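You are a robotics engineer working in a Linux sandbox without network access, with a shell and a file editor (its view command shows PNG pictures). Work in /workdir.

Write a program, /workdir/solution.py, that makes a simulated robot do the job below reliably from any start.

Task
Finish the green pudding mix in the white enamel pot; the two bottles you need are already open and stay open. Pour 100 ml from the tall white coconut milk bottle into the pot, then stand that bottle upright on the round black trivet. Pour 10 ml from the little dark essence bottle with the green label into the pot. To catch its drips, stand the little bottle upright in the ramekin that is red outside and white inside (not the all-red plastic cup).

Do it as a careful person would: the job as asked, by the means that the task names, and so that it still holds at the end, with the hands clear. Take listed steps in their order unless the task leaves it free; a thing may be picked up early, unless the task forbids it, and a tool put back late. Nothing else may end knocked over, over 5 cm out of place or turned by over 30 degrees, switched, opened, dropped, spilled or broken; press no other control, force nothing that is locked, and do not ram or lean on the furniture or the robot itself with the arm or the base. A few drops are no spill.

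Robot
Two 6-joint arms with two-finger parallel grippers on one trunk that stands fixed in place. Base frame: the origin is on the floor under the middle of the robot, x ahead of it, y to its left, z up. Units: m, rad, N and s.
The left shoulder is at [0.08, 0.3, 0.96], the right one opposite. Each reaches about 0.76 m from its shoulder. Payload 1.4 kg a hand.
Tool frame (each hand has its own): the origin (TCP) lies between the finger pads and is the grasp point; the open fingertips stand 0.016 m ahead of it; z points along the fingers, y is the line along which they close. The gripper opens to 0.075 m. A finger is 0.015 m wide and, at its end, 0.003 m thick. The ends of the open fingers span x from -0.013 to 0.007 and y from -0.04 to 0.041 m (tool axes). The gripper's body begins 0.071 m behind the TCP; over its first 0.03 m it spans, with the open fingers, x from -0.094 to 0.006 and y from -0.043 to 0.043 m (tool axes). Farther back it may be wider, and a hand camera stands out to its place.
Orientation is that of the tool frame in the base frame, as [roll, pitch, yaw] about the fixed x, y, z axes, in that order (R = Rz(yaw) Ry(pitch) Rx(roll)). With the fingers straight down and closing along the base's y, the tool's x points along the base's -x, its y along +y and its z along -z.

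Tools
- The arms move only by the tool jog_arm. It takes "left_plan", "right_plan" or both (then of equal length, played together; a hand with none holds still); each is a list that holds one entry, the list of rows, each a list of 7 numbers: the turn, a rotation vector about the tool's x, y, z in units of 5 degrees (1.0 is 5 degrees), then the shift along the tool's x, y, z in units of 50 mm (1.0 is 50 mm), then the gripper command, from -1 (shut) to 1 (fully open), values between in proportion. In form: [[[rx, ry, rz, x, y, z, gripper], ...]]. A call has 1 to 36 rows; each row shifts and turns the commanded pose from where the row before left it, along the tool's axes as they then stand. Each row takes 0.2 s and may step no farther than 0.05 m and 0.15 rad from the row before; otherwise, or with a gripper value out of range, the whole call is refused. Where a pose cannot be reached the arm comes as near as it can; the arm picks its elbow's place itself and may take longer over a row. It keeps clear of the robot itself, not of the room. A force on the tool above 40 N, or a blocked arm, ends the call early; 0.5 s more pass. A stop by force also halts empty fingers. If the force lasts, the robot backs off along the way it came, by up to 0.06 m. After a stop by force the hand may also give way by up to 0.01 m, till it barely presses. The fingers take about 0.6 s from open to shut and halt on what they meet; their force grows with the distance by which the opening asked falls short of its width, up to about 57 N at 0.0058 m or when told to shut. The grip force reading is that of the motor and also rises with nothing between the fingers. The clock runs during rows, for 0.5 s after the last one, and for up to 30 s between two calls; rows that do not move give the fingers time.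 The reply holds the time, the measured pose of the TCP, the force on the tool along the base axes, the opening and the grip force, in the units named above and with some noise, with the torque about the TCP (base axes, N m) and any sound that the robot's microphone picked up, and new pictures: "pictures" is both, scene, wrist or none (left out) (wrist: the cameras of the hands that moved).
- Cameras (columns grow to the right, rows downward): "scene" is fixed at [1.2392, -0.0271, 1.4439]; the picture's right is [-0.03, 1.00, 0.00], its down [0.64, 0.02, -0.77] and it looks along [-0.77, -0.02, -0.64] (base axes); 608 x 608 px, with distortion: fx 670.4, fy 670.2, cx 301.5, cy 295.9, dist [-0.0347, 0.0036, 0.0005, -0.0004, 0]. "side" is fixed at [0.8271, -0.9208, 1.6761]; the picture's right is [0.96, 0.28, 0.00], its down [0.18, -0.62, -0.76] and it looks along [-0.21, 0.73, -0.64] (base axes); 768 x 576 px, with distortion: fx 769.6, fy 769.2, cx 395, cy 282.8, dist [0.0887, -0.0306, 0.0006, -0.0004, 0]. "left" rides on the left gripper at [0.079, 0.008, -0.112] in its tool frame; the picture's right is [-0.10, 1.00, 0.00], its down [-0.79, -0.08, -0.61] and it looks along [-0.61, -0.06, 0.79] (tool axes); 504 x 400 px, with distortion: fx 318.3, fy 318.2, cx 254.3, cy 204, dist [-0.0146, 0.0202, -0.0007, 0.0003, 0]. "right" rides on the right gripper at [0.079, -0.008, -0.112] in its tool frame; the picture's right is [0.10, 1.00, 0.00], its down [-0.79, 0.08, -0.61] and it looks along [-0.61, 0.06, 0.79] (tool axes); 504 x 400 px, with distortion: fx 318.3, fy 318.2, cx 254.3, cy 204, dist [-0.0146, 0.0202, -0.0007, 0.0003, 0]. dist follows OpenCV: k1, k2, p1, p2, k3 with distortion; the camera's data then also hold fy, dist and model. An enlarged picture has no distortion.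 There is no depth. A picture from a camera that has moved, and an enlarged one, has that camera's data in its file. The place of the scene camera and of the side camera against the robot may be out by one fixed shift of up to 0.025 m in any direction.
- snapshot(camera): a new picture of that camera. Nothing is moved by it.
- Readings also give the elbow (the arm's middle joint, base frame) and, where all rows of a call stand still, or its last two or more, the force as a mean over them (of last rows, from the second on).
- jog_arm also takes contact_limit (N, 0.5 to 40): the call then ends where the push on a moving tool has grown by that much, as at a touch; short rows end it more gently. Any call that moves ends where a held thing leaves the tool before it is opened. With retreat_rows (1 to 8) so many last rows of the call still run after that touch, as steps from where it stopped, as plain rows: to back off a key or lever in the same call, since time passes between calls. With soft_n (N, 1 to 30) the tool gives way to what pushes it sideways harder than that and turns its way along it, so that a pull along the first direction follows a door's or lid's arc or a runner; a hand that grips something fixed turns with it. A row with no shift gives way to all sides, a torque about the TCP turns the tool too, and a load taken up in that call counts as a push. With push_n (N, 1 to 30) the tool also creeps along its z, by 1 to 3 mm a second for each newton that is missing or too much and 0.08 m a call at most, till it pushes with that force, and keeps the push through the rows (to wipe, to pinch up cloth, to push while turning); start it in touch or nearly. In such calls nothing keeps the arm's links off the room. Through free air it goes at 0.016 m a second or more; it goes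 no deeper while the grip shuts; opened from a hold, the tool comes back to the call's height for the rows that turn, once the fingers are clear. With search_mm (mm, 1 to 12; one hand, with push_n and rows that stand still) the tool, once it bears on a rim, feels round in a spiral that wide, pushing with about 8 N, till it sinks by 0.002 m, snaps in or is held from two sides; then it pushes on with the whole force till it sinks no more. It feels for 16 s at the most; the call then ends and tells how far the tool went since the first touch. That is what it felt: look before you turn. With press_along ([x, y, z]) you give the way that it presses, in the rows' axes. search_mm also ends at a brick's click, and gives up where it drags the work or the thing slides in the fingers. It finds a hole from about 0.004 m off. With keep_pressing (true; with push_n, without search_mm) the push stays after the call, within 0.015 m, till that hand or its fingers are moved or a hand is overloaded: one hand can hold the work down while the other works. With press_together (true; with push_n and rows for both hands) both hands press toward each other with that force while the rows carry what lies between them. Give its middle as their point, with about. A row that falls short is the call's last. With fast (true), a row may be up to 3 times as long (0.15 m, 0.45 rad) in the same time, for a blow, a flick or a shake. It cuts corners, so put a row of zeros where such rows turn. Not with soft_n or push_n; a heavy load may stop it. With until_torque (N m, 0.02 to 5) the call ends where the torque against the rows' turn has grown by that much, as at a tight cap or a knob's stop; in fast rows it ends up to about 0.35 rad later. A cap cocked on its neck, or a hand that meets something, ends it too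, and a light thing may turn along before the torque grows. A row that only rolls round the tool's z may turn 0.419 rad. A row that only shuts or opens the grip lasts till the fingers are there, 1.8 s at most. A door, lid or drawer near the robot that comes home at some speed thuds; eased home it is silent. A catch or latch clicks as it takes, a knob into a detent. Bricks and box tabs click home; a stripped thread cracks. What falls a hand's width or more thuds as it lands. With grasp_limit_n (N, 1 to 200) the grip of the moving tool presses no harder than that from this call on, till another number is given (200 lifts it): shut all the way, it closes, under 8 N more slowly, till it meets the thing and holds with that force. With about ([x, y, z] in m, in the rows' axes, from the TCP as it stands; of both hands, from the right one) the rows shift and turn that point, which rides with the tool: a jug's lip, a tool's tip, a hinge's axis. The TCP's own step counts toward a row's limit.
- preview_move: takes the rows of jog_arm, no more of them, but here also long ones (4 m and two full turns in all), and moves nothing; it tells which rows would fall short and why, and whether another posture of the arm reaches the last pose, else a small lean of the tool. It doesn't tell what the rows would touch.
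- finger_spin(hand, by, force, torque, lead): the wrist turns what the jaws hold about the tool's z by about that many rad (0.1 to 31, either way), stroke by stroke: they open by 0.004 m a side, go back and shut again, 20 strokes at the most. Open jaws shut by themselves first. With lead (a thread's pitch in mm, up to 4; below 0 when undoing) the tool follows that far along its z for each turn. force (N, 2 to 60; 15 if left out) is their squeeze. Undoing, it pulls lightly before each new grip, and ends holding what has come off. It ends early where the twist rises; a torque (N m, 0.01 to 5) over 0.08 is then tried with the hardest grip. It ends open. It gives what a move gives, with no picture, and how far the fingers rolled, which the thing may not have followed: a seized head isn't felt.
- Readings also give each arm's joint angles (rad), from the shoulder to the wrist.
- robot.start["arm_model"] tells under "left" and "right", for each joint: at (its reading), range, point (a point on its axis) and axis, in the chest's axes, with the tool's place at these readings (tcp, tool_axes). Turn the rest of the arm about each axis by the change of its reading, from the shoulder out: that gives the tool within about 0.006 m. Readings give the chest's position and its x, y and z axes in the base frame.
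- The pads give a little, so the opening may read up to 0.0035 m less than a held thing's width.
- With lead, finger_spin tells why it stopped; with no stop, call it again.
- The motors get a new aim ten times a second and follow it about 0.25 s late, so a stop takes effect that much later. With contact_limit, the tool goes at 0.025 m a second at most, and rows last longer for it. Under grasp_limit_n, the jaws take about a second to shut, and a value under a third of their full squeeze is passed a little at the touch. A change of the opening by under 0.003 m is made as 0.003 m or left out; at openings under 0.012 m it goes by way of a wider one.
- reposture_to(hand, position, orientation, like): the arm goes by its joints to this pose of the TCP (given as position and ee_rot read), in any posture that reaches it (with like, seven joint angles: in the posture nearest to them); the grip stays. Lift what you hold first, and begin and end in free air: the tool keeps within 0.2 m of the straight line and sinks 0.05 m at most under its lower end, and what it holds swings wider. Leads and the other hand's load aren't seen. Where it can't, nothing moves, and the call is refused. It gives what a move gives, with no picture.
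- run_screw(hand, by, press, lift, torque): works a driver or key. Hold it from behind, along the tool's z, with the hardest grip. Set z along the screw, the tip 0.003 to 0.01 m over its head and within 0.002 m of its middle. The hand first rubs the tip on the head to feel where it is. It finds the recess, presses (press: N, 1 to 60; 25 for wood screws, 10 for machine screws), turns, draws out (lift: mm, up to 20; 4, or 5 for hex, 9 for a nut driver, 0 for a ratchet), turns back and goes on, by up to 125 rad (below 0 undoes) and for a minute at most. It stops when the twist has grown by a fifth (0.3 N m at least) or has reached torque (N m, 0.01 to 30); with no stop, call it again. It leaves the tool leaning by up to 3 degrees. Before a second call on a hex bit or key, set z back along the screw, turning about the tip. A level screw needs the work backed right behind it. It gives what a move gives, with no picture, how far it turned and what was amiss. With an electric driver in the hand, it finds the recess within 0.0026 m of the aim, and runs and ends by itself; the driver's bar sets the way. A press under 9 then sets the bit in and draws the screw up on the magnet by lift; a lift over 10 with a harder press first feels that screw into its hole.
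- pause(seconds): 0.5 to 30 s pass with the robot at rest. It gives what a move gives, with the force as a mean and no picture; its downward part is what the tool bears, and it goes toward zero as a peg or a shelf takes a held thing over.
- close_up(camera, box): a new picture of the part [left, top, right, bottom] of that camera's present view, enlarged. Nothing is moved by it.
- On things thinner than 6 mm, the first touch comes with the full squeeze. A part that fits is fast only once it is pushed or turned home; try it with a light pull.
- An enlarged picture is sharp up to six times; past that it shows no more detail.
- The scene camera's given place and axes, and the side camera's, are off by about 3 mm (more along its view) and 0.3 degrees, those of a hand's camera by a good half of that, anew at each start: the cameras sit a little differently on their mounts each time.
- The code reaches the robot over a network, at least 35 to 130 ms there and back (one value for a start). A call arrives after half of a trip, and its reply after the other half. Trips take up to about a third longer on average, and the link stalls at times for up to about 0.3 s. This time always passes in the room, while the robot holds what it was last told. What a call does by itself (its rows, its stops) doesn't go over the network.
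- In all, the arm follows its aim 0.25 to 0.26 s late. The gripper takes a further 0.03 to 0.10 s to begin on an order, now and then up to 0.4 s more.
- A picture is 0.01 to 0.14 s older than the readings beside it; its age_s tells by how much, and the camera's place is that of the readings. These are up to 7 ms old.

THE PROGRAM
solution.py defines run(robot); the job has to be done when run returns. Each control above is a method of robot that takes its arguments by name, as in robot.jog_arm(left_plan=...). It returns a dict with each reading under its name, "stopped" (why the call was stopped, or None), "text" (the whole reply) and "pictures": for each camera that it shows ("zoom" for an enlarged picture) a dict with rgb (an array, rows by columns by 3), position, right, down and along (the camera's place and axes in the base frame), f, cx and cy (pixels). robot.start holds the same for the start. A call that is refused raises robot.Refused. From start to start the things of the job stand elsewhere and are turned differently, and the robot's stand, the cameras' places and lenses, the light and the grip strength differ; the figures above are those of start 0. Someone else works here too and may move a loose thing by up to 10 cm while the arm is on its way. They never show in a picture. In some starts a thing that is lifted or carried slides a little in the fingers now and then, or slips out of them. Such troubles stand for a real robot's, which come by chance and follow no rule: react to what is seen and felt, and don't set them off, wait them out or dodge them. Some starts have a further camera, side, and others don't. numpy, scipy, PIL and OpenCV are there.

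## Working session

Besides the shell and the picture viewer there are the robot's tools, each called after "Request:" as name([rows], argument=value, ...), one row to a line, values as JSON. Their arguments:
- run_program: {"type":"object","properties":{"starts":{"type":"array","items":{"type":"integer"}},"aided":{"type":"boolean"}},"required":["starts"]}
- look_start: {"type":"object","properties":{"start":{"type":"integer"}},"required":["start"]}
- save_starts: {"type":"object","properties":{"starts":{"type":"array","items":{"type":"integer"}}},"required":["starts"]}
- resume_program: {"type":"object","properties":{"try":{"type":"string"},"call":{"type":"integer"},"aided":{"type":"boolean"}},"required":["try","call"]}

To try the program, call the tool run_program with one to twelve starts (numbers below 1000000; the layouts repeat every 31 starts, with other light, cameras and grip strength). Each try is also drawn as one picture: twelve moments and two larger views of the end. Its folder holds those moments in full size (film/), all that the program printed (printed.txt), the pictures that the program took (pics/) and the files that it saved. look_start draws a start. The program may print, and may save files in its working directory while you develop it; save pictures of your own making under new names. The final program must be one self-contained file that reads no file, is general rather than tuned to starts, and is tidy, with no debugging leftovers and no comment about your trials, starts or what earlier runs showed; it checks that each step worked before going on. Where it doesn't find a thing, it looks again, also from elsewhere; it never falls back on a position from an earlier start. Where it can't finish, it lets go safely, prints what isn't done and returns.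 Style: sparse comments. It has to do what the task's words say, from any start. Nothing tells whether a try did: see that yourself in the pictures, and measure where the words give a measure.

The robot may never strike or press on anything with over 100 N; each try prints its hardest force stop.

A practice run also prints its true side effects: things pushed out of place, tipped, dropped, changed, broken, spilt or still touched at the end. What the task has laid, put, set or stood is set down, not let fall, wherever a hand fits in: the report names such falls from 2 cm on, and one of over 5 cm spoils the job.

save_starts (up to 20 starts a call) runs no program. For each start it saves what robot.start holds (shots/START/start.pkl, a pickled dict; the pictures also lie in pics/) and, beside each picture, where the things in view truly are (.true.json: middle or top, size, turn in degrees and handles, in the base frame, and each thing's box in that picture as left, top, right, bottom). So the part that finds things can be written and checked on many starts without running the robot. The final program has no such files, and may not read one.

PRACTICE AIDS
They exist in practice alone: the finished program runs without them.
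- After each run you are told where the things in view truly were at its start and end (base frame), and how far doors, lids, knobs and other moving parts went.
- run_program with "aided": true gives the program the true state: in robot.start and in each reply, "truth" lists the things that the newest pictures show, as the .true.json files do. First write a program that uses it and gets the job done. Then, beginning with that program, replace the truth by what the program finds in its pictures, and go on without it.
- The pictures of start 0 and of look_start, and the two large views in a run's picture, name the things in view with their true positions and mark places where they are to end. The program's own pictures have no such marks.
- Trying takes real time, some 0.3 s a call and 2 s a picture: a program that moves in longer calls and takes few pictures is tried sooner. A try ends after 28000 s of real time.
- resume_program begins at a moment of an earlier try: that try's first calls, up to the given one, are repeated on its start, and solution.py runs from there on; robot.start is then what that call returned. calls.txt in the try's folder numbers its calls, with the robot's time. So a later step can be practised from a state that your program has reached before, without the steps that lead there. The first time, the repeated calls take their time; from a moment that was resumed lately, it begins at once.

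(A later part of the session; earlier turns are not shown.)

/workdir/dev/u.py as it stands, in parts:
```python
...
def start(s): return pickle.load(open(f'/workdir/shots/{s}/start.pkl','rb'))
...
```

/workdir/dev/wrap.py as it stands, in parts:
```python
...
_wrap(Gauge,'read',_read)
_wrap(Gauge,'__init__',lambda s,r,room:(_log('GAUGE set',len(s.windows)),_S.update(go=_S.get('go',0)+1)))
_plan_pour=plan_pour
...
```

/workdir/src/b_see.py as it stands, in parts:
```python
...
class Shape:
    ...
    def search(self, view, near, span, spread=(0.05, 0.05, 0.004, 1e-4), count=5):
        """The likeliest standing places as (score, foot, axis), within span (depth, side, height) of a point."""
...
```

Request:
run_program(starts=[1,4,7,10,12,14,22,23], aided=true)

```text
start 1: the program ran to its end; ended at 446 s after 375 calls; force stops 0; side effects: none; picture: runs/014_start1/film.png
truly, at the start (base frame, m): coconut milk bottle middle [0.721, -0.028, 0.859], turned -45.0 degrees; enamel pot middle [0.655, 0.188, 0.806], turned -59.0 degrees; trivet top [0.655, -0.216, 0.778], turned -127.0 degrees; pandan essence bottle middle [0.337, 0.264, 0.805], turned 165.0 degrees; ramekin middle [0.373, 0.137, 0.783], turned -1.0 degrees; fluted pudding mould middle [0.387, 0.444, 0.795], turned -45.0 degrees; lid middle [0.587, 0.403, 0.767], turned -45.0 degrees; trivet middle [0.655, -0.216, 0.769], turned -127.0 degrees; banana slice middle [0.531, 0.554, 0.768], turned -167.0 degrees; gas knob middle [0.189, 0.527, 0.807], turned to 0.0 degrees (shut 0.0, open 170.0); banana slice middle [0.565, 0.545, 0.768], turned -178.0 degrees; banana slice middle [0.511, 0.583, 0.768], turned -150.0 degrees; banana slice middle [0.544, 0.588, 0.768],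 turned -141.0 degrees; banana slice middle [0.597, 0.56, 0.768], turned 141.0 degrees; cartridge lock middle [0.331, 0.631, 0.798], slid to 0.0 (shut 0.0, open 0.01); cartridge cover middle [0.312, 0.64, 0.842], turned to -0.0 degrees (shut 0.0, open 120.0)
truly, at the end (base frame, m): coconut milk bottle middle [0.673, -0.214, 0.877], turned -67.0 degrees; enamel pot middle [0.655, 0.188, 0.806], turned -59.0 degrees; trivet top [0.655, -0.216, 0.778], turned -127.0 degrees; pandan essence bottle middle [0.377, 0.152, 0.813], turned 161.0 degrees; ramekin middle [0.373, 0.137, 0.783], turned -1.0 degrees; cartridge cover middle [0.312, 0.64, 0.842], turned to -0.0 degrees (shut 0.0, open 120.0); gas knob middle [0.189, 0.527, 0.807], turned to 0.0 degrees (shut 0.0, open 170.0); fluted pudding mould middle [0.387, 0.444, 0.795], turned -45.0 degrees; gas cartridge middle [0.295, 0.634, 0.807], turned -45.0 degrees; cartridge lock middle [0.331, 0.631, 0.798], slid to 0.0 (shut 0.0, open 0.01); table gas stove middle [0.198, 0.714, 0.816], turned -45.0 degrees; banana slice middle [0.511, 0.583, 0.768], turned -150.0 degrees; banana slice middle [0.531, 0.554, 0.768], turned -167.0 degrees; banana slice middle [0.515, 0.618, 0.768], turned 125.0 degrees; banana slice middle [0.544, 0.588, 0.768], turned -141.0 degrees; banana slice middle [0.565, 0.545, 0.768], turned -178.0 degrees
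truly, parts that move: gas knob turns from 0 (shut) to 170 (open) degrees: 0 at the start, 0 to 0 on the way, 0 at the end; cartridge lock slides from 0 (shut) to 10 (open) mm: 0 at the start, 0 to 0 on the way, 0 at the end; cartridge cover turns from 0 (shut) to 120 (open) degrees: -0 at the start, -0 to -0 on the way, -0 at the end; agar box flap turns from 0 (shut) to 150 (open) degrees: -0 at the start, -0 to -0 on the way, -0 at the end
poured [97.9, 10.7] stood 2 t 444.8 pics 244

start 4: the program ran to its end; ended at 287 s after 264 calls; force stops 0; side effects: none; picture: runs/014_start4/film.png
truly, at the start (base frame, m): coconut milk bottle middle [0.649, 0.023, 0.859], turned 47.0 degrees; enamel pot middle [0.722, 0.17, 0.806], turned -45.0 degrees; trivet top [0.636, -0.214, 0.778], turned 39.0 degrees; pandan essence bottle middle [0.385, 0.114, 0.805], turned 153.0 degrees; ramekin middle [0.476, -0.011, 0.783], turned -136.0 degrees; fluted pudding mould middle [0.423, 0.409, 0.795], turned -45.0 degrees; lid middle [0.622, 0.368, 0.767], turned -45.0 degrees; gas knob middle [0.224, 0.492, 0.807], turned to 0.0 degrees (shut 0.0, open 170.0); trivet middle [0.636, -0.214, 0.769], turned 39.0 degrees; banana slice middle [0.567, 0.519, 0.768], turned -167.0 degrees; cartridge lock middle [0.366, 0.596, 0.798], slid to 0.0 (shut 0.0, open 0.01); cartridge cover middle [0.347, 0.604, 0.842], turned to -0.0 degrees (shut 0.0, open 120.0); banana slice middle [0.547, 0.548, 0.768], turned -150.0 degrees; banana slice middle [0.601, 0.51, 0.768], turned -178.0 degrees; banana slice middle [0.58, 0.553, 0.768], turned -141.0 degrees; banana slice middle [0.55, 0.582, 0.768], turned 125.0 degrees
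truly, at the end (base frame, m): coconut milk bottle middle [0.634, -0.211, 0.877], turned 16.0 degrees; enamel pot middle [0.722, 0.17, 0.806], turned -45.0 degrees; pandan essence bottle middle [0.478, -0.013, 0.813], turned 147.0 degrees; ramekin middle [0.476, -0.011, 0.783], turned -136.0 degrees; cartridge cover middle [0.347, 0.604, 0.842], turned to -0.0 degrees (shut 0.0, open 120.0); gas knob middle [0.224, 0.492, 0.807], turned to 0.0 degrees (shut 0.0, open 170.0); cartridge lock middle [0.366, 0.596, 0.798], slid to 0.0 (shut 0.0, open 0.01); fluted pudding mould middle [0.423, 0.409, 0.795], turned -45.0 degrees; table gas stove middle [0.233, 0.679, 0.816], turned -45.0 degrees; banana slice middle [0.547, 0.548, 0.768], turned -150.0 degrees; banana slice middle [0.55, 0.582, 0.768], turned 125.0 degrees; banana slice middle [0.567, 0.519, 0.768], turned -167.0 degrees; banana slice middle [0.58, 0.553, 0.768], turned -141.0 degrees; banana slice middle [0.575, 0.607, 0.768], turned 68.0 degrees; banana slice middle [0.601, 0.51, 0.768], turned -178.0 degrees; plate for the banana slices middle [0.596, 0.561, 0.77], turned -45.0 degrees
truly, parts that move: gas knob turns from 0 (shut) to 170 (open) degrees: 0 at the start, 0 to 0 on the way, 0 at the end; cartridge lock slides from 0 (shut) to 10 (open) mm: 0 at the start, 0 to 0 on the way, 0 at the end; cartridge cover turns from 0 (shut) to 120 (open) degrees: -0 at the start, -0 to -0 on the way, -0 at the end; agar box flap turns from 0 (shut) to 150 (open) degrees: -0 at the start, -0 to -0 on the way, -0 at the end
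poured [101.0, 9.8] stood 2 t 286.3 pics 189

start 7: the program ran to its end; ended at 249 s after 220 calls; force stops 0; side effects: none; picture: runs/014_start7/film.png
truly, at the start (base frame, m): coconut milk bottle middle [0.59, -0.23, 0.859], turned -90.0 degrees; enamel pot middle [0.702, -0.028, 0.806], turned -96.0 degrees; trivet top [0.406, -0.107, 0.778], turned 103.0 degrees; pandan essence bottle middle [0.475, 0.27, 0.805], turned 43.0 degrees; ramekin middle [0.347, 0.12, 0.783], turned 3.0 degrees; trivet middle [0.406, -0.107, 0.769], turned 103.0 degrees; ladle middle [0.625, -0.417, 0.802], turned -101.0 degrees; fluted pudding mould middle [0.688, 0.34, 0.795], turned -90.0 degrees; gas knob middle [0.606, 0.539, 0.807], turned to 0.0 degrees (shut 0.0, open 170.0); lid middle [0.73, -0.25, 0.768], turned -90.0 degrees; spoon middle [0.72, -0.4, 0.769], turned -90.0 degrees; lid middle [0.8, 0.17, 0.767], turned -90.0 degrees; cartridge cover middle [0.773, 0.532, 0.842], turned to -0.0 degrees (shut 0.0, open 120.0); cartridge lock middle [0.78, 0.512, 0.798], slid to 0.0 (shut 0.0, open 0.01)
truly, at the end (base frame, m): coconut milk bottle middle [0.402, -0.106, 0.877], turned -60.0 degrees; enamel pot middle [0.702, -0.028, 0.806], turned -96.0 degrees; pandan essence bottle middle [0.344, 0.115, 0.813], turned -6.0 degrees; ramekin middle [0.347, 0.12, 0.783], turned 3.0 degrees; gas knob middle [0.606, 0.539, 0.807], turned to 0.0 degrees (shut 0.0, open 170.0); ladle middle [0.625, -0.417, 0.802], turned -101.0 degrees
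truly, parts that move: gas knob turns from 0 (shut) to 170 (open) degrees: 0 at the start, 0 to 0 on the way, 0 at the end; cartridge cover turns from 0 (shut) to 120 (open) degrees: -0 at the start, -0 to -0 on the way, -0 at the end; cartridge lock slides from 0 (shut) to 10 (open) mm: 0 at the start, 0 to 0 on the way, 0 at the end
poured [99.6, 9.8] stood 2 t 247.9 pics 155

start 10: the program ran to its end; ended at 348 s after 299 calls; force stops 0; side effects: none; picture: runs/014_start10/film.png
truly, at the start (base frame, m): coconut milk bottle middle [0.757, -0.064, 0.859], turned -45.0 degrees; enamel pot middle [0.722, 0.17, 0.806], turned -45.0 degrees; trivet top [0.698, -0.285, 0.778], turned 157.0 degrees; pandan essence bottle middle [0.455, 0.103, 0.805], turned -160.0 degrees; ramekin middle [0.552, 0.035, 0.783], turned -177.0 degrees; fluted pudding mould middle [0.423, 0.409, 0.795], turned -45.0 degrees; lid middle [0.622, 0.368, 0.767], turned -45.0 degrees; gas knob middle [0.224, 0.492, 0.807], turned to 0.0 degrees (shut 0.0, open 170.0); banana slice middle [0.567, 0.519, 0.768], turned -167.0 degrees; cartridge lock middle [0.366, 0.596, 0.798], slid to 0.0 (shut 0.0, open 0.01); cartridge cover middle [0.347, 0.604, 0.842], turned to -0.0 degrees (shut 0.0, open 120.0); banana slice middle [0.547, 0.548, 0.768], turned -150.0 degrees; banana slice middle [0.601, 0.51, 0.768], turned -178.0 degrees; gas cartridge middle [0.33, 0.599, 0.807], turned -45.0 degrees; trivet middle [0.698, -0.285, 0.769], turned 157.0 degrees; banana slice middle [0.58, 0.553, 0.768], turned -141.0 degrees
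truly, at the end (base frame, m): coconut milk bottle middle [0.705, -0.288, 0.877], turned -70.0 degrees; enamel pot middle [0.722, 0.17, 0.806], turned -45.0 degrees; trivet top [0.698, -0.285, 0.778], turned 157.0 degrees; pandan essence bottle middle [0.564, 0.03, 0.813], turned -164.0 degrees; ramekin middle [0.552, 0.035, 0.783], turned -177.0 degrees; gas knob middle [0.224, 0.492, 0.807], turned to 0.0 degrees (shut 0.0, open 170.0); cartridge cover middle [0.347, 0.604, 0.842], turned to -0.0 degrees (shut 0.0, open 120.0); gas cartridge middle [0.33, 0.599, 0.807], turned -45.0 degrees; cartridge lock middle [0.366, 0.596, 0.798], slid to 0.0 (shut 0.0, open 0.01); fluted pudding mould middle [0.423, 0.409, 0.795], turned -45.0 degrees; table gas stove middle [0.233, 0.679, 0.816], turned -45.0 degrees; banana slice middle [0.547, 0.548, 0.768], turned -150.0 degrees; banana slice middle [0.55, 0.582, 0.768], turned 125.0 degrees; banana slice middle [0.567, 0.519, 0.768], turned -167.0 degrees; banana slice middle [0.58, 0.553, 0.768], turned -141.0 degrees; banana slice middle [0.575, 0.607, 0.768], turned 68.0 degrees
truly, parts that move: gas knob turns from 0 (shut) to 170 (open) degrees: 0 at the start, 0 to 0 on the way, 0 at the end; cartridge lock slides from 0 (shut) to 10 (open) mm: 0 at the start, 0 to 0 on the way, 0 at the end; cartridge cover turns from 0 (shut) to 120 (open) degrees: -0 at the start, -0 to -0 on the way, -0 at the end; agar box flap turns from 0 (shut) to 150 (open) degrees: -0 at the start, -0 to 110 on the way, 110 at the end; agar box flap turns from 0 (shut) to 150 (open) degrees: -0 at the start, -0 to -0 on the way, -0 at the end; agar box flap turns from 0 (shut) to 150 (open) degrees: 110 at the start, 110 to 110 on the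 way, 110 at the end
poured [99.7, 9.5] stood 2 t 347.2 pics 211

start 12: the program ran to its end; ended at 336 s after 303 calls; force stops 0; side effects: none; picture: runs/014_start12/film.png
truly, at the start (base frame, m): coconut milk bottle middle [0.721, -0.099, 0.859], turned -45.0 degrees; enamel pot middle [0.636, 0.129, 0.806], turned -53.0 degrees; trivet top [0.528, -0.124, 0.778], turned 122.0 degrees; pandan essence bottle middle [0.375, 0.173, 0.805], turned 83.0 degrees; ramekin middle [0.322, 0.052, 0.783], turned 132.0 degrees; fluted pudding mould middle [0.387, 0.373, 0.795], turned -45.0 degrees; lid middle [0.587, 0.332, 0.767], turned -45.0 degrees; trivet middle [0.528, -0.124, 0.769], turned 122.0 degrees; banana slice middle [0.531, 0.484, 0.768], turned -167.0 degrees; banana slice middle [0.511, 0.512, 0.768], turned -150.0 degrees; banana slice middle [0.565, 0.475, 0.768], turned -178.0 degrees; gas knob middle [0.189, 0.456, 0.807], turned to 0.0 degrees (shut 0.0, open 170.0); cartridge lock middle [0.331, 0.56, 0.798], slid to 0.0 (shut 0.0, open 0.01); cartridge cover middle [0.312, 0.569, 0.842], turned to -0.0 degrees (shut 0.0, open 120.0); banana slice middle [0.544, 0.518, 0.768], turned -141.0 degrees; banana slice middle [0.515, 0.547, 0.768], turned 125.0 degrees
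truly, at the end (base frame, m): coconut milk bottle middle [0.531, -0.118, 0.877], turned -40.0 degrees; enamel pot middle [0.636, 0.129, 0.806], turned -53.0 degrees; pandan essence bottle middle [0.325, 0.054, 0.813], turned 111.0 degrees; ramekin middle [0.322, 0.052, 0.783], turned 132.0 degrees; cartridge cover middle [0.312, 0.569, 0.842], turned to -0.0 degrees (shut 0.0, open 120.0); gas knob middle [0.189, 0.456, 0.807], turned to 0.0 degrees (shut 0.0, open 170.0); cartridge lock middle [0.331, 0.56, 0.798], slid to 0.0 (shut 0.0, open 0.01); fluted pudding mould middle [0.387, 0.373, 0.795], turned -45.0 degrees; table gas stove middle [0.198, 0.643, 0.816], turned -45.0 degrees; banana slice middle [0.511, 0.512, 0.768], turned -150.0 degrees; banana slice middle [0.515, 0.547, 0.768], turned 125.0 degrees; banana slice middle [0.531, 0.484, 0.768], turned -167.0 degrees; banana slice middle [0.544, 0.518, 0.768], turned -141.0 degrees; banana slice middle [0.539, 0.572, 0.768], turned 68.0 degrees; plate for the banana slices middle [0.561, 0.525, 0.77], turned -45.0 degrees; banana slice middle [0.565, 0.475, 0.768], turned -178.0 degrees
truly, parts that move: gas knob turns from 0 (shut) to 170 (open) degrees: 0 at the start, 0 to 0 on the way, 0 at the end; cartridge lock slides from 0 (shut) to 10 (open) mm: 0 at the start, 0 to 0 on the way, 0 at the end; cartridge cover turns from 0 (shut) to 120 (open) degrees: -0 at the start, -0 to -0 on the way, -0 at the end; agar box flap turns from 0 (shut) to 150 (open) degrees: -0 at the start, -0 to -0 on the way, -0 at the end
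poured [103.8, 9.5] stood 2 t 335.1 pics 214

start 14: the program ran to its end; ended at 367 s after 280 calls; force stops 0; side effects: none; picture: runs/014_start14/film.png
truly, at the start (base frame, m): coconut milk bottle middle [0.721, -0.099, 0.859], turned -45.0 degrees; enamel pot middle [0.687, 0.134, 0.806], turned -45.0 degrees; trivet top [0.624, -0.243, 0.778], turned -152.0 degrees; pandan essence bottle middle [0.368, 0.15, 0.805], turned -6.0 degrees; ramekin middle [0.455, -0.056, 0.783], turned 25.0 degrees; fluted pudding mould middle [0.387, 0.373, 0.795], turned -45.0 degrees; lid middle [0.587, 0.332, 0.767], turned -45.0 degrees; banana slice middle [0.531, 0.484, 0.768], turned -167.0 degrees; trivet middle [0.624, -0.243, 0.769], turned -152.0 degrees; banana slice middle [0.511, 0.512, 0.768], turned -150.0 degrees; banana slice middle [0.565, 0.475, 0.768], turned -178.0 degrees; gas knob middle [0.189, 0.456, 0.807], turned to 0.0 degrees (shut 0.0, open 170.0); cartridge lock middle [0.331, 0.56, 0.798], slid to 0.0 (shut 0.0, open 0.01); cartridge cover middle [0.312, 0.569, 0.842], turned to -0.0 degrees (shut 0.0, open 120.0); banana slice middle [0.544, 0.518, 0.768], turned -141.0 degrees; banana slice middle [0.515, 0.547, 0.768], turned 125.0 degrees
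truly, at the end (base frame, m): coconut milk bottle middle [0.627, -0.238, 0.877], turned -46.0 degrees; enamel pot middle [0.687, 0.134, 0.806], turned -45.0 degrees; pandan essence bottle middle [0.449, -0.041, 0.813], turned -27.0 degrees; ramekin middle [0.454, -0.053, 0.783], turned 25.0 degrees; cartridge cover middle [0.312, 0.569, 0.842], turned to -0.0 degrees (shut 0.0, open 120.0); gas knob middle [0.189, 0.456, 0.807], turned to 0.0 degrees (shut 0.0, open 170.0); cartridge lock middle [0.331, 0.56, 0.798], slid to 0.0 (shut 0.0, open 0.01); fluted pudding mould middle [0.387, 0.373, 0.795], turned -45.0 degrees; table gas stove middle [0.198, 0.643, 0.816], turned -45.0 degrees; banana slice middle [0.511, 0.512, 0.768], turned -150.0 degrees; banana slice middle [0.515, 0.547, 0.768], turned 125.0 degrees; banana slice middle [0.531, 0.484, 0.768], turned -167.0 degrees; banana slice middle [0.544, 0.518, 0.768], turned -141.0 degrees; banana slice middle [0.539, 0.572, 0.768], turned 68.0 degrees; banana slice middle [0.565, 0.475, 0.768], turned -178.0 degrees; plate for the banana slices middle [0.561, 0.525, 0.77], turned -45.0 degrees
truly, parts that move: gas knob turns from 0 (shut) to 170 (open) degrees: 0 at the start, 0 to 0 on the way, 0 at the end; cartridge lock slides from 0 (shut) to 10 (open) mm: 0 at the start, 0 to 0 on the way, 0 at the end; cartridge cover turns from 0 (shut) to 120 (open) degrees: -0 at the start, -0 to -0 on the way, -0 at the end; agar box flap turns from 0 (shut) to 150 (open) degrees: -0 at the start, -0 to -0 on the way, -0 at the end
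poured [97.7, 10.7] stood 2 t 365.8 pics 188

start 22: the program ran to its end; ended at 303 s after 252 calls; force stops 0; side effects: none; picture: runs/014_start22/film.png
truly, at the start (base frame, m): coconut milk bottle middle [0.757, -0.134, 0.859], turned -45.0 degrees; enamel pot middle [0.722, 0.099, 0.806], turned -45.0 degrees; trivet top [0.523, -0.204, 0.778], turned 136.0 degrees; pandan essence bottle middle [0.342, 0.187, 0.805], turned 125.0 degrees; ramekin middle [0.465, -0.018, 0.783], turned -20.0 degrees; fluted pudding mould middle [0.423, 0.338, 0.795], turned -45.0 degrees; trivet middle [0.523, -0.204, 0.769], turned 136.0 degrees; gas knob middle [0.224, 0.421, 0.807], turned to 0.0 degrees (shut 0.0, open 170.0); cartridge cover middle [0.347, 0.533, 0.842], turned to -0.0 degrees (shut 0.0, open 120.0); cartridge lock middle [0.366, 0.525, 0.798], slid to 0.0 (shut 0.0, open 0.01); lid middle [0.622, 0.297, 0.767], turned -45.0 degrees; banana slice middle [0.567, 0.448, 0.768], turned -167.0 degrees; banana slice middle [0.547, 0.477, 0.768], turned -150.0 degrees; banana slice middle [0.601, 0.439, 0.768], turned -178.0 degrees; banana slice middle [0.58, 0.482, 0.768], turned -141.0 degrees; banana slice middle [0.55, 0.512, 0.768], turned 125.0 degrees
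truly, at the end (base frame, m): coconut milk bottle middle [0.529, -0.203, 0.877], turned -36.0 degrees; enamel pot middle [0.722, 0.099, 0.806], turned -45.0 degrees; pandan essence bottle middle [0.467, -0.014, 0.813], turned 106.0 degrees; ramekin middle [0.465, -0.018, 0.783], turned -19.0 degrees; cartridge cover middle [0.347, 0.533, 0.842], turned to -0.0 degrees (shut 0.0, open 120.0); gas knob middle [0.224, 0.421, 0.807], turned to 0.0 degrees (shut 0.0, open 170.0); cartridge lock middle [0.366, 0.525, 0.798], slid to 0.0 (shut 0.0, open 0.01); table gas stove middle [0.233, 0.608, 0.816], turned -45.0 degrees; fluted pudding mould middle [0.423, 0.338, 0.795], turned -45.0 degrees; banana slice middle [0.547, 0.477, 0.768], turned -150.0 degrees; banana slice middle [0.55, 0.512, 0.768], turned 125.0 degrees; banana slice middle [0.567, 0.448, 0.768], turned -167.0 degrees; banana slice middle [0.575, 0.536, 0.768], turned 68.0 degrees; banana slice middle [0.58, 0.482, 0.768], turned -141.0 degrees; plate for the banana slices middle [0.596, 0.49, 0.77], turned -45.0 degrees; banana slice middle [0.598, 0.508, 0.768], turned 111.0 degrees
truly, parts that move: gas knob turns from 0 (shut) to 170 (open) degrees: 0 at the start, 0 to 0 on the way, 0 at the end; cartridge cover turns from 0 (shut) to 120 (open) degrees: -0 at the start, -0 to -0 on the way, -0 at the end; cartridge lock slides from 0 (shut) to 10 (open) mm: 0 at the start, 0 to 0 on the way, 0 at the end; agar box flap turns from 0 (shut) to 150 (open) degrees: -0 at the start, -0 to -0 on the way, -0 at the end
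poured [102.7, 9.6] stood 2 t 301.9 pics 177

start 23: the program ran to its end; ended at 399 s after 326 calls; force stops 0; side effects: pandan tipped; spilled 8 ml or g; something was spilt; picture: runs/014_start23/film.png
truly, at the start (base frame, m): coconut milk bottle middle [0.721, -0.099, 0.859], turned -45.0 degrees; enamel pot middle [0.66, 0.091, 0.806], turned 38.0 degrees; trivet top [0.679, -0.286, 0.778], turned 115.0 degrees; pandan essence bottle middle [0.397, 0.138, 0.805], turned 67.0 degrees; ramekin middle [0.342, -0.023, 0.783], turned -111.0 degrees; fluted pudding mould middle [0.387, 0.373, 0.795], turned -45.0 degrees; lid middle [0.587, 0.332, 0.767], turned -45.0 degrees; banana slice middle [0.531, 0.484, 0.768], turned -167.0 degrees; banana slice middle [0.511, 0.512, 0.768], turned -150.0 degrees; banana slice middle [0.565, 0.475, 0.768], turned -178.0 degrees; gas knob middle [0.189, 0.456, 0.807], turned to 0.0 degrees (shut 0.0, open 170.0); cartridge lock middle [0.331, 0.56, 0.798], slid to 0.0 (shut 0.0, open 0.01); cartridge cover middle [0.312, 0.569, 0.842], turned to -0.0 degrees (shut 0.0, open 120.0); banana slice middle [0.544, 0.518, 0.768], turned -141.0 degrees; banana slice middle [0.515, 0.547, 0.768], turned 125.0 degrees; banana slice middle [0.597, 0.489, 0.768], turned 141.0 degrees
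truly, at the end (base frame, m): coconut milk bottle middle [0.689, -0.283, 0.877], turned -65.0 degrees; enamel pot middle [0.66, 0.091, 0.806], turned 38.0 degrees; trivet top [0.679, -0.286, 0.778], turned 115.0 degrees; pandan essence bottle middle [0.36, 0.156, 0.778], turned 62.0 degrees; ramekin middle [0.342, -0.023, 0.783], turned -111.0 degrees; cartridge cover middle [0.312, 0.569, 0.842], turned to -0.0 degrees (shut 0.0, open 120.0); gas knob middle [0.189, 0.456, 0.807], turned to 0.0 degrees (shut 0.0, open 170.0); cartridge lock middle [0.331, 0.56, 0.798], slid to 0.0 (shut 0.0, open 0.01); fluted pudding mould middle [0.387, 0.373, 0.795], turned -45.0 degrees; table gas stove middle [0.198, 0.643, 0.816], turned -45.0 degrees; banana slice middle [0.511, 0.512, 0.768], turned -150.0 degrees; banana slice middle [0.515, 0.547, 0.768], turned 125.0 degrees; banana slice middle [0.531, 0.484, 0.768], turned -167.0 degrees; banana slice middle [0.544, 0.518, 0.768], turned -141.0 degrees; banana slice middle [0.539, 0.572, 0.768], turned 68.0 degrees; banana slice middle [0.565, 0.475, 0.768], turned -178.0 degrees
truly, parts that move: gas knob turns from 0 (shut) to 170 (open) degrees: 0 at the start, 0 to 0 on the way, 0 at the end; cartridge lock slides from 0 (shut) to 10 (open) mm: 0 at the start, 0 to 0 on the way, 0 at the end; cartridge cover turns from 0 (shut) to 120 (open) degrees: -0 at the start, -0 to -0 on the way, -0 at the end; agar box flap turns from 0 (shut) to 150 (open) degrees: -0 at the start, -0 to -0 on the way, -0 at the end; agar box flap turns from 0 (shut) to 150 (open) degrees: -0 at the start, -0 to -0 on the way, -0 at the end; agar box flap turns from 0 (shut) to 150 (open) degrees: 110 at the start, 110 to 110 on the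 way, 110 at the end
Stopped: no more runs out of the essence bottle
Not done: about 7 ml were poured from the essence bottle, for 10
Not done: the essence bottle is not seen standing at the ramekin
poured [98.9, 6.8] stood 1 t 398.9 pics 233
```

```bash
cd /workdir
sed -n '/choose.*30.0/,$p' runs/014_start23/log.txt | grep -v "window\|cand\|follow\|find\|inspect" | cut -c1-170 | sed 's/^\[[0-9]* [0-9]*s p[0-9]*\] GAUGE/G/' | awk '/roll/{printf "%s ",$0;next}{print}' | tail -42; tail -12 runs/014_start23/log.txt | sed 's/dq.*//' | cut -c1-150
```

```text
[316 383s p232]   follow l {} p [0.395 0.136 0.885] err [ 3.5 -0.2  7.5] 
[317 384s p232]   follow l {} p [0.395 0.135 0.881] err [ 3.2 -1.7  3.9] 
[318 385s p232]   follow l {} p [0.392 0.136 0.877] err [ 0.4 -0.4 -0.2] 
[319 385s p233] held hover essence bottle centre err(tool) [ 5.6  4.3 -4. ] tilt 19 0.5 w 0.033
[320 387s p233]   follow l {'free': False, 'pace': 0.5} p [0.39  0.137 0.833] err [-1.3  0.7  0.6] 
[321 389s p233]   follow l {'free': False, 'pace': 0.12, 'mass': 0.0} p [0.394 0.136 0.823] err [ 2.8 -0.3  7.8] 
[322 390s p233]   follow l {'free': False, 'pace': 0.5} p [0.392 0.135 0.824] err [ 0.3 -0.9  2.5] 
[323 392s p233] opening 0.051000000000000004 0.0508
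[324 393s p233]   follow l {'pace': 0.4} p [0.363 0.156 0.853] err [ 2.4 -0.4  4.6] 
[325 395s p233]   follow l {} p [0.338 0.172 0.894] err [ 1.6 -1.3  0.8] 
[325 395s p233] set_down True droop 7.6
[326 399s p233]   follow l {} p [0.287 0.491 1.052] err [4.9 4.6 2. ] 
```

View /workdir/runs/014_start23/film.png

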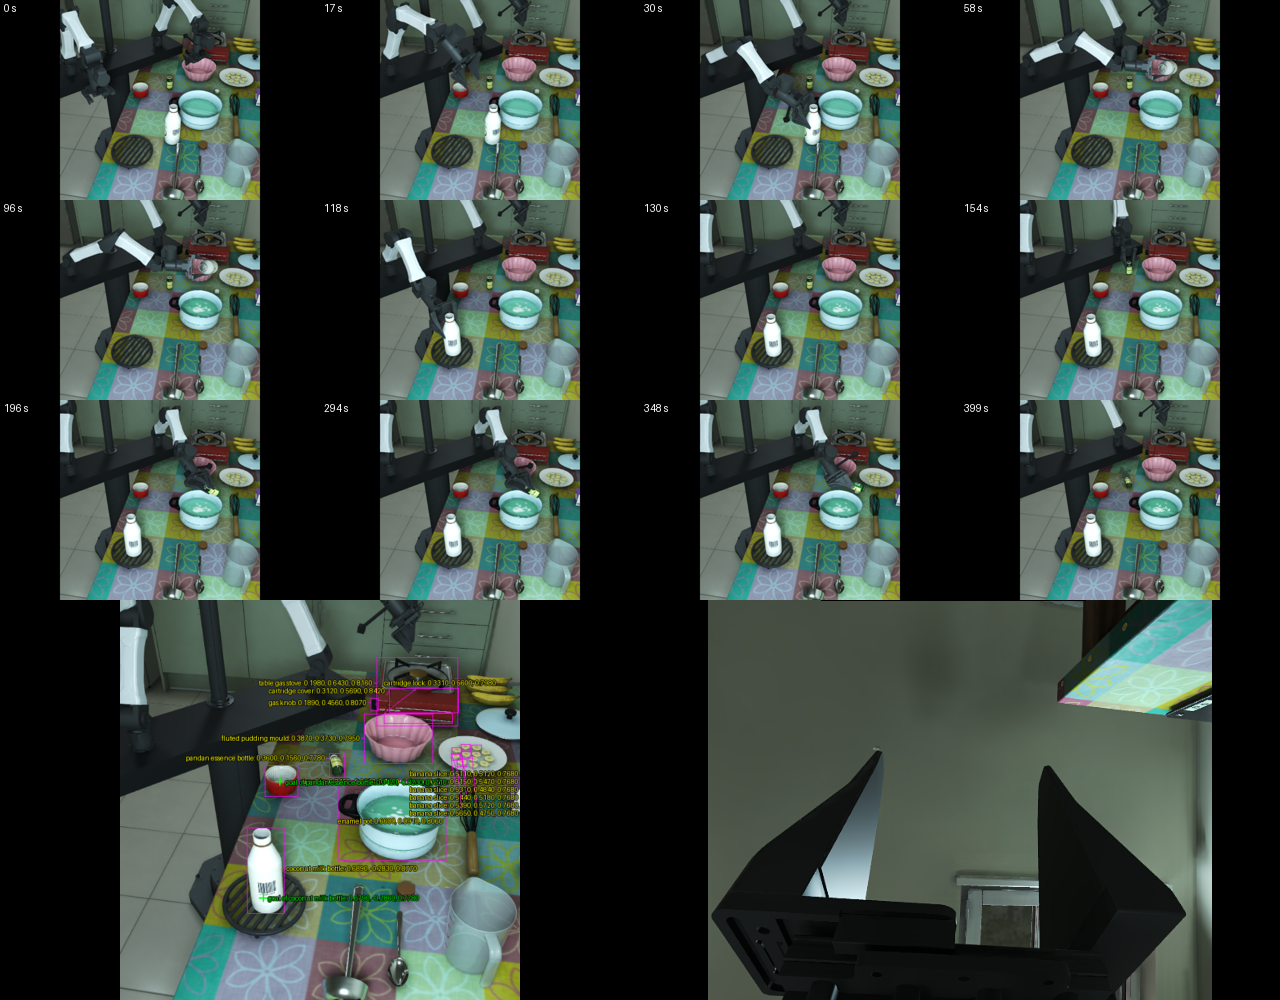

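```bash
cd /workdir; cat > dev/sum.py <<'E'
import sys,re,glob
# compact view of run logs: python dev/sum.py 014 [tags regex] [starts]
run=sys.argv[1];pat=sys.argv[2] if len(sys.argv)>2 else 'pulses';only=sys.argv[3:]
for f in sorted(glob.glob(f'/workdir/runs/{run}_start*/log.txt'),key=lambda f:int(re.findall(r'start(\d+)',f)[0])):
    s=re.findall(r'start(\d+)',f)[0]
    if only and s not in only: continue
    L=[re.sub(r'^\[(\d+) \d+s p\d+\]',r'\1',l.rstrip()) for l in open(f)]
    if pat=='pulses':
        o=''
        for l in L:
            if 'GAUGE set' in l: o+='\n   '
            elif m:=re.search(r'roll \S+ -> (\S+)',l): o+=' %.1f:'%float(m[1])
            elif m:=re.search(r'GAUGE (\S+)',l): o+='%.1f'%float(m[1])
        print('==',s,o)
    else:
        print('==',s)
        for l in L:
            if re.search(pat,l): print('  ',re.sub(r' +',' ',re.sub(r'np.float64|bottle | dq.*|centre ','',l))[:170])
E
python dev/sum.py 014 pulses; python dev/sum.py 014 'held.*essence|!!|recovered'; python dev/sum.py 014 'plan|choose|grasp T' 23
```

```text
== 1 
    73.1:-0.1 77.8:-0.1 81.5:0.0 84.6:12.8 87.3:49.7 89.0:73.8 89.8:95.2 89.3:95.8 89.8:97.9
    69.5:-0.0 73.8:0.0 76.8:-0.0 79.7:-0.1 82.6:-0.0 85.2:0.0 88.1:2.9 90.1:4.7 92.4:8.7 92.8:8.8 93.5:9.0 94.2:8.9 95.4:10.7
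== 4 
    73.3:0.1 77.7:-0.1 81.4:0.1 84.7:22.4 86.7:58.3 88.3:88.1 88.2:101.0
    69.5:0.1 73.5:-0.0 76.9:-0.1 80.0:0.1 82.4:0.0 85.2:2.2 87.4:5.0 89.2:7.0 90.4:8.6 91.1:9.2 91.6:9.8
== 7 
    73.2:0.1 77.5:0.2 81.2:0.1 84.7:21.6 86.8:57.2 88.2:89.3 88.0:99.6
    69.4:0.1 73.6:-0.0 77.1:0.1 80.0:0.0 82.5:-0.0 85.3:6.2 86.3:6.6 88.0:9.8
== 10 
    73.5:0.1 77.7:0.0 81.7:0.1 85.0:0.0 88.7:37.3 90.4:71.2 91.3:95.0 90.9:99.7
    69.4:0.1 73.6:-0.0 76.9:0.0 80.1:0.0 82.6:0.0 85.4:0.0 88.4:0.0 91.6:3.2 93.5:3.6 96.1:6.6 97.4:7.9 98.3:8.6 99.1:9.5
== 12 
    73.2:-0.1 77.9:
    77.7:-0.1 81.7:-0.1 84.8:1.431.6
    90.0:37.8 90.7:58.1 91.0:72.3
    69.5:0.0 73.8:0.2 76.5:-0.0 79.8:-0.0 82.5:-0.0 85.2:0.0 88.1:0.1 91.1:4.0 93.2:6.2 94.4:6.3 96.5:9.6
== 14 
    73.0:-0.2 77.9:
    77.6:-0.1 81.2:-0.10.1
    87.7:18.9 89.9:53.6 91.2:77.7 91.6:91.1 91.5:97.2 91.4:97.8
    69.3:0.0 73.6:-0.0 76.7:-0.0 79.7:-0.0 82.5:-0.1 85.1:0.0 88.2:-0.0 91.2:5.8 92.6:6.6 94.2:8.9 94.5:8.9 95.6:10.8
== 22 
    73.4:0.1 77.8:0.1 81.6:0.8 84.7:25.7 86.8:62.9 87.8:88.5 88.1:102.7
    69.3:-0.0 73.7:-0.0 77.1:-0.1 79.8:-0.1 82.6:-0.0 85.2:5.2 86.7:7.2 87.9:8.1 88.6:9.5 88.9:9.6
== 23 
    73.7:-0.1 78.3:-0.0 81.6:0.1 84.9:6.4 87.8:46.5 89.3:84.2 89.5:98.9
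    69.5:0.0 73.6:-0.0 76.9:-0.0 80.2:0.1 82.6:0.0 85.4:-0.0 88.5:0.3 91.2:3.4 93.5:3.4 96.5:6.7 97.6:6.7 99.3:6.7 100.5:6.7 100.7:6.8 100.3:6.8 100.6:6.8 100.7:6.8 100.7:6.8 100.5:6.8 100.4:6.8
== 1
   30 !! stopped in row 9 (right hand): the held thing left the tool; the commanded pose is now the measured one []
   33 recovered right
   52 !! stopped in row 10 (right hand): the held thing left the tool; the commanded pose is now the measured one []
   55 recovered right
   73 !! stopped in row 8 (right hand): the held thing left the tool; the commanded pose is now the measured one []
   76 recovered right
   101 !! stopped in row 9 (right hand): the held thing left the tool; the commanded pose is now the measured one []
   104 recovered right
   246 held grasp essence err(tool) [ 2.5 -3. -0.7] tilt 0 0.2 w 0.0334
   248 held lifted essence err(tool) [ 2.6 -3.4 -0.2] tilt 0 0.1 w 0.0334
   354 held poured essence err(tool) [-7.3 -6.7 5.8] tilt 62 62.4 w 0.0328
   361 held hover essence err(tool) [ 0.7 -0.5 3.4] tilt 7 0.3 w 0.0328
== 4
   139 held grasp essence err(tool) [ -7. -0.2 -11.6] tilt 0 0.1 w 0.0342
   141 held lifted essence err(tool) [ -6.1 -0.7 -11.4] tilt 0 0.1 w 0.0342
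   243 held poured essence err(tool) [ -4.8 -0.2 -11.5] tilt 62 61.8 w 0.0339
   250 held hover essence err(tool) [ -5.5 -2.5 -11.3] tilt 1 0.3 w 0.0339
== 7
   128 held grasp essence err(tool) [-19.1 -0.4 -20.6] tilt 0 0.0 w 0.0333
   130 held lifted essence err(tool) [-18.3 -1. -20. ] tilt 0 0.1 w 0.0333
   200 held poured essence err(tool) [-14.2 10.1 -25.6] tilt 64 62.0 w 0.0333
   206 held hover essence err(tool) [-18.9 -9.9 -18.1] tilt 2 0.9 w 0.0333
== 10
   137 held grasp essence err(tool) [ 3.2 5.3 -3.1] tilt 1 0.3 w 0.0333
   138 !! stopped in row 11 (left hand): the held thing left the tool; the commanded pose is now the measured one []
   141 recovered left
   158 held grasp essence err(tool) [ 2.9 4.7 -3.1] tilt 0 0.1 w 0.0331
   160 held lifted essence err(tool) [ 5.1 5.1 -4. ] tilt 0 0.3 w 0.0331
   278 held poured essence err(tool) [ 5.9 -10.3 1.1] tilt 60 62.1 w 0.0329
   286 held hover essence err(tool) [14.4 5.4 4.2] tilt 9 0.3 w 0.0327
== 12
   50 !! stopped in row 20 (right hand): the arm was blocked; the commanded pose is now the measured one []
   51 recovered right
   89 !! stopped in row 19 (right hand): the arm was blocked; the commanded pose is now the measured one []
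   97 !! stopped in row 8 (right hand): the arm was blocked; the commanded pose is now the measured one []
   98 recovered right
   177 held grasp essence err(tool) [ 9.9 -13.6 -1.4] tilt 2 0.2 w 0.0334
   179 held lifted essence err(tool) [ 8.5 -13.2 -1.2] tilt 2 0.8 w 0.0334
   282 held poured essence err(tool) [-12.2 -20.5 -9.2] tilt 59 62.5 w 0.0331
   288 held hover essence err(tool) [ 8.5 -7.5 -10.3] tilt 1 0.4 w 0.0331
== 14
   50 !! stopped in row 20 (right hand): the arm was blocked; the commanded pose is now the measured one []
   51 recovered right
   77 !! stopped in row 18 (right hand): the arm was blocked; the commanded pose is now the measured one []
   83 !! stopped in row 8 (right hand): the arm was blocked; the commanded pose is now the measured one []
   84 recovered right
   171 held grasp essence err(tool) [ 10.3 -15.5 -0.4] tilt 0 0.2 w 0.034
   173 held lifted essence err(tool) [ 11.5 -13.2 0. ] tilt 0 0.0 w 0.034
   259 held poured essence err(tool) [ -3.2 -22. 2.9] tilt 61 62.4 w 0.0338
   265 held hover essence err(tool) [ 5.5 -6.8 1.7] tilt 2 0.8 w 0.0338
== 22
   134 held grasp essence err(tool) [-13.4 8.5 -8.1] tilt 0 0.2 w 0.0338
   136 held lifted essence err(tool) [-13. 9.3 -7.2] tilt 1 1.2 w 0.0338
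   231 held poured essence err(tool) [-10.6 8.2 -16.8] tilt 63 61.7 w 0.0333
   237 held hover essence err(tool) [-15.3 4. -12.1] tilt 1 0.2 w 0.0333
== 23
   140 held grasp essence err(tool) [-0.1 3.9 -4. ] tilt 0 0.1 w 0.034
   142 held lifted essence err(tool) [ 1.5 4.3 -4.8] tilt 1 0.3 w 0.0338
   319 held hover essence err(tool) [ 5.6 4.3 -4. ] tilt 19 0.5 w 0.033
== 23
   14 choose right 15.0
   25 grasp True ((14.9), array([113.7, 2.9]))
   30 pour plan [ 0.645 1.262 0.757 -0.378 1.473 1.037] cost 0.36 hidden 0.00 mouth [-28. 23.6 229. ]
   125 choose left 34.0
   139 grasp True ((34.3), array([44.4, 8.8]))
   144 pour plan [ 0.355 0.824 1.333 -0.158 1.768 -1.055] cost 0.30 hidden 0.00 mouth [ 11.1 18.9 187.1]
```

```bash
cd /workdir; for s in 12 14; do grep -v "window\|cand\|find" runs/014_start$s/log.txt | sed -n '/pour plan/,$p' | head -17 | sed "s/np.float64//; s/'//g; s/  */ /g; s/\(mass: (0\.[0-9][0-9][0-9]\)[0-9]*/\1/" | grep -v "roll\|GAUGE" | cut -c1-190; done; python dev/sum.py 014 'held [hl].*milk|weigh' 1 10 23 12 14 4
```

```text
[29 32s p25] pour plan [ 0.756 1.278 0.655 -0.224 1.78 1.074] cost 0.39 hidden 0.00 mouth [ -7.6 38.4 230.7]
[30 37s p25] follow r {} p [0.614 0.225 0.974] err [ 1.2 -0.2 23. ] dq [ -0.1 -22.4 -19.5 11.6 4.2 -10. ] trim [ 2. 5.4 14.3 -6.4 2.1 8.1] q3 0.64
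[33 38s p27] follow r {} p [0.613 0.228 0.981] err [-0.1 0.4 2.7] dq [ 1.4 -1.9 -0.1 -4.6 4.3 3.8] trim [ 0.5 7.3 14.4 -1.9 -2.3 4.2] q3 0.63
[34 40s p27] follow r {free: False} p [0.614 0.226 0.975] err [-0.1 0.2 -1.4] dq [ 0.1 1.8 1.6 -1.6 0.3 10.5] trim [ 0.5 7.3 14.4 -1.9 -2.3 4.2] q3 0.64
[41 44s p33] follow r {pace: 0.7, wait: 2.0, mass: (0.308)} p [0.613 0.229 0.981] err [-0.3 0.4 -1.5] dq [ 0.6 2. 0.5 -0.8 0.2 1.4] trim [-0.1 5.3 13.8 -1.1 -2.4 2.8] q3 0.64
[42 48s p33] follow r {wait: 3.0, free: False} p [0.613 0.226 0.969] err [-0.5 0.1 -4.5] dq [ 0.5 2.3 10. -8.2 -0.1 3.4] trim [-0.1 5.3 13.8 -1.1 -2.4 2.8] q3 0.65
[49 53s p39] follow r {pace: 0.7, wait: 2.0, mass: (0.309)} p [0.611 0.231 0.976] err [-0.6 0. -4.5] dq [ 0.8 0.2 15.5 -13. 1.1 3.1] trim [-0.9 5.1 -1.6 12. -3.5 -0.3] q3 0.66
[50 58s p39] !! stopped in row 20 (right hand): the arm was blocked; the commanded pose is now the measured one []
[51 60s p39] follow r {pace: 0.5} p [0.605 0.217 0.987] err [ -2.4 -3.3 -25.8] dq [ -1.5 -121.9 327.8 -183.6 -2.2 1.6] trim [ -0.9 -14.3 -46.9 54.2 -3.5 -0.3] q3 0.57
[51 60s p39] recovered right
[53 60s p41] pour plan [ 0.756 1.278 0.655 -0.224 1.78 1.074] cost 0.39 hidden 0.00 mouth [ -7.6 38.4 230.7]
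[54 62s p41] follow r {} p [0.613 0.225 0.968] err [ 0. -0.4 17.4] dq [ -0.5 -23.9 -6.7 14.9 -0.3 -0.3] trim [ -0.9 9.6 -40.2 39.4 -3.3 0. ] q3 0.65
[57 64s p43] follow r {} p [0.613 0.227 0.977] err [0.6 0.4 4.6] dq [ -0.4 1.5 -15.5 7.6 -1.1 -1.7] trim [ -0.9 8.1 -24.7 31.7 -2.1 1.7] q3 0.63
[31 36s p25] pour plan [ 0.685 1.349 0.637 -0.439 1.542 1.081] cost 0.46 hidden 0.00 mouth [-37.5 33.3 236.7]
[32 41s p25] follow r {} p [0.625 0.218 0.978] err [ 0.1 0.3 19.1] dq [ 1.2 -20.1 -2.7 -12.8 3.5 -7.5] trim [-0. 4.7 -0. 16.7 -0.7 8.1] q3 0.63
[35 43s p27] follow r {} p [0.623 0.22 0.98 ] err [-0.5 0.4 -2.3] dq [ 0.3 1.4 0.2 5.3 -1.7 2.8] trim [-0.3 3.3 -0.3 11.4 -0.7 5.4] q3 0.63
[36 44s p27] follow r {free: False} p [0.625 0.219 0.977] err [0.4 0.6 2. ] dq [ -0.2 5.4 -16.5 9.1 -1.9 4. ] trim [-0.3 3.3 -0.3 11.4 -0.7 5.4] q3 0.62
[43 48s p33] follow r {pace: 0.7, wait: 2.0, mass: (0.285)} p [0.622 0.222 0.987] err [-0.8 0.4 1.8] dq [ 0.8 -5.2 4.1 -0.6 -1.4 -3.9] trim [-1.1 8.5 -4.4 12. -0.7 9.2] q3 0.62
[44 53s p33] follow r {wait: 3.0, free: False} p [0.625 0.221 0.979] err [ 0.3 1.1 -0.5] dq [ 0.2 13.1 -19. 1.3 -1.7 8. ] trim [-1.1 8.5 -4.4 12. -0.7 9.2] q3 0.60
[49 57s p37] follow r {pace: 0.7, wait: 2.0, mass: (0.285)} p [0.621 0.224 0.977] err [ -0.4 0.5 -12.8] dq [-0.1 15.6 4.7 -3.3 -4.2 8.1] trim [-1. -7.2 -9.1 15.3 -0.7 1.1] q3 0.61
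[50 62s p37] !! stopped in row 20 (right hand): the arm was blocked; the commanded pose is now the measured one []
[51 64s p37] follow r {pace: 0.5} p [0.62 0.217 1.001] err [ -2.2 -3.1 -15. ] dq [ -1.8 -61.8 177.2 -108.4 -1.9 1.5] trim [ -1. -12.9 -51.3 56.2 -0.7 1.1] q3 0.57
[51 64s p37] recovered right
[53 64s p39] pour plan [ 0.685 1.349 0.637 -0.439 1.542 1.081] cost 0.46 hidden 0.00 mouth [-37.5 33.3 236.7]
[54 67s p39] follow r {} p [0.624 0.218 0.966] err [-1.6 -0.2 7.1] dq [ 1.1 -26.8 15.5 22.2 -0.2 0.3] trim [ -1. 13.9 -66.8 34. -0.4 0.9] q3 0.65
[57 69s p41] follow r {} p [0.624 0.22 0.986] err [ 1.9 1.2 15.9] dq [ 0.1 6.3 -44.1 4.6 2.8 2.2] trim [ -1. 7.6 -22.6 29.5 -3.2 -1.3] q3 0.61
== 1
   127 weigh 0.303 [-2.1 -9.7 0.8 1.9 1.5 -1.2]
   128 held lifted milk err(tool) [6.9 0.1 4.8] tilt 1 0.8 w 0.0653
   211 held hover milk err(tool) [6.3 2.1 6.7] tilt 6 0.5 w 0.0651
   247 weigh 0.092 [-5.4 -7.3 -0.8 1.6 -2.6 -2.1]
== 4
   27 weigh 0.305 [ 3.1 -6.2 -2.7 1.5 3.9 -2.2]
   28 held lifted milk err(tool) [7. 2. 1.9] tilt 2 1.1 w 0.0669
   104 held hover milk err(tool) [3.3 2.3 0.2] tilt 1 1.2 w 0.0669
   140 weigh 0.099 [-1.3 -2.4 2.8 -0.1 1.9 -1.5]
== 10
   26 weigh 0.323 [ 0.7 -13.4 10.8 1.4 5.2 -0.6]
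   27 held lifted milk err(tool) [-16. 5.2 -11.5] tilt 2 1.2 w 0.0674
   103 held hover milk err(tool) [-17.2 3.4 -10.2] tilt 2 0.1 w 0.0657
   159 weigh 0.090 [-0.3 -1.1 0.2 0.2 -1.2 -1.8]
== 12
   26 weigh 0.309 [ 1.9 -16.9 -5.2 5.2 6.3 -2. ]
   27 held lifted milk err(tool) [13.1 -6.5 9.2] tilt 2 1.2 w 0.0673
   142 held hover milk err(tool) [ 8.9 -3.9 7.6] tilt 1 0.5 w 0.0673
   178 weigh 0.071 [ 2.4 -22.3 -1.9 8. 2.2 -6.8]
== 14
   28 weigh 0.285 [ 1.2 -15.4 -2.8 3.9 -0.7 0.6]
   29 held lifted milk err(tool) [20.6 -3.5 15.1] tilt 2 1.0 w 0.067
   140 held hover milk err(tool) [16.1 -0. 14.6] tilt 0 0.2 w 0.0668
   172 weigh 0.000 [ -1.2 -23.8 -10.4 13.3 0.4 -1. ]
== 23
   27 weigh 0.299 [ -1.2 -12.4 5.3 2.3 -4.9 -5.2]
   28 held lifted milk err(tool) [-14.2 6.8 -16.6] tilt 1 0.6 w 0.0674
   104 held hover milk err(tool) [-19.9 2.9 -14.2] tilt 1 1.1 w 0.067
   141 weigh 0.034 [ 1.8 -1.9 -8.5 1.5 6. 3.4]
```

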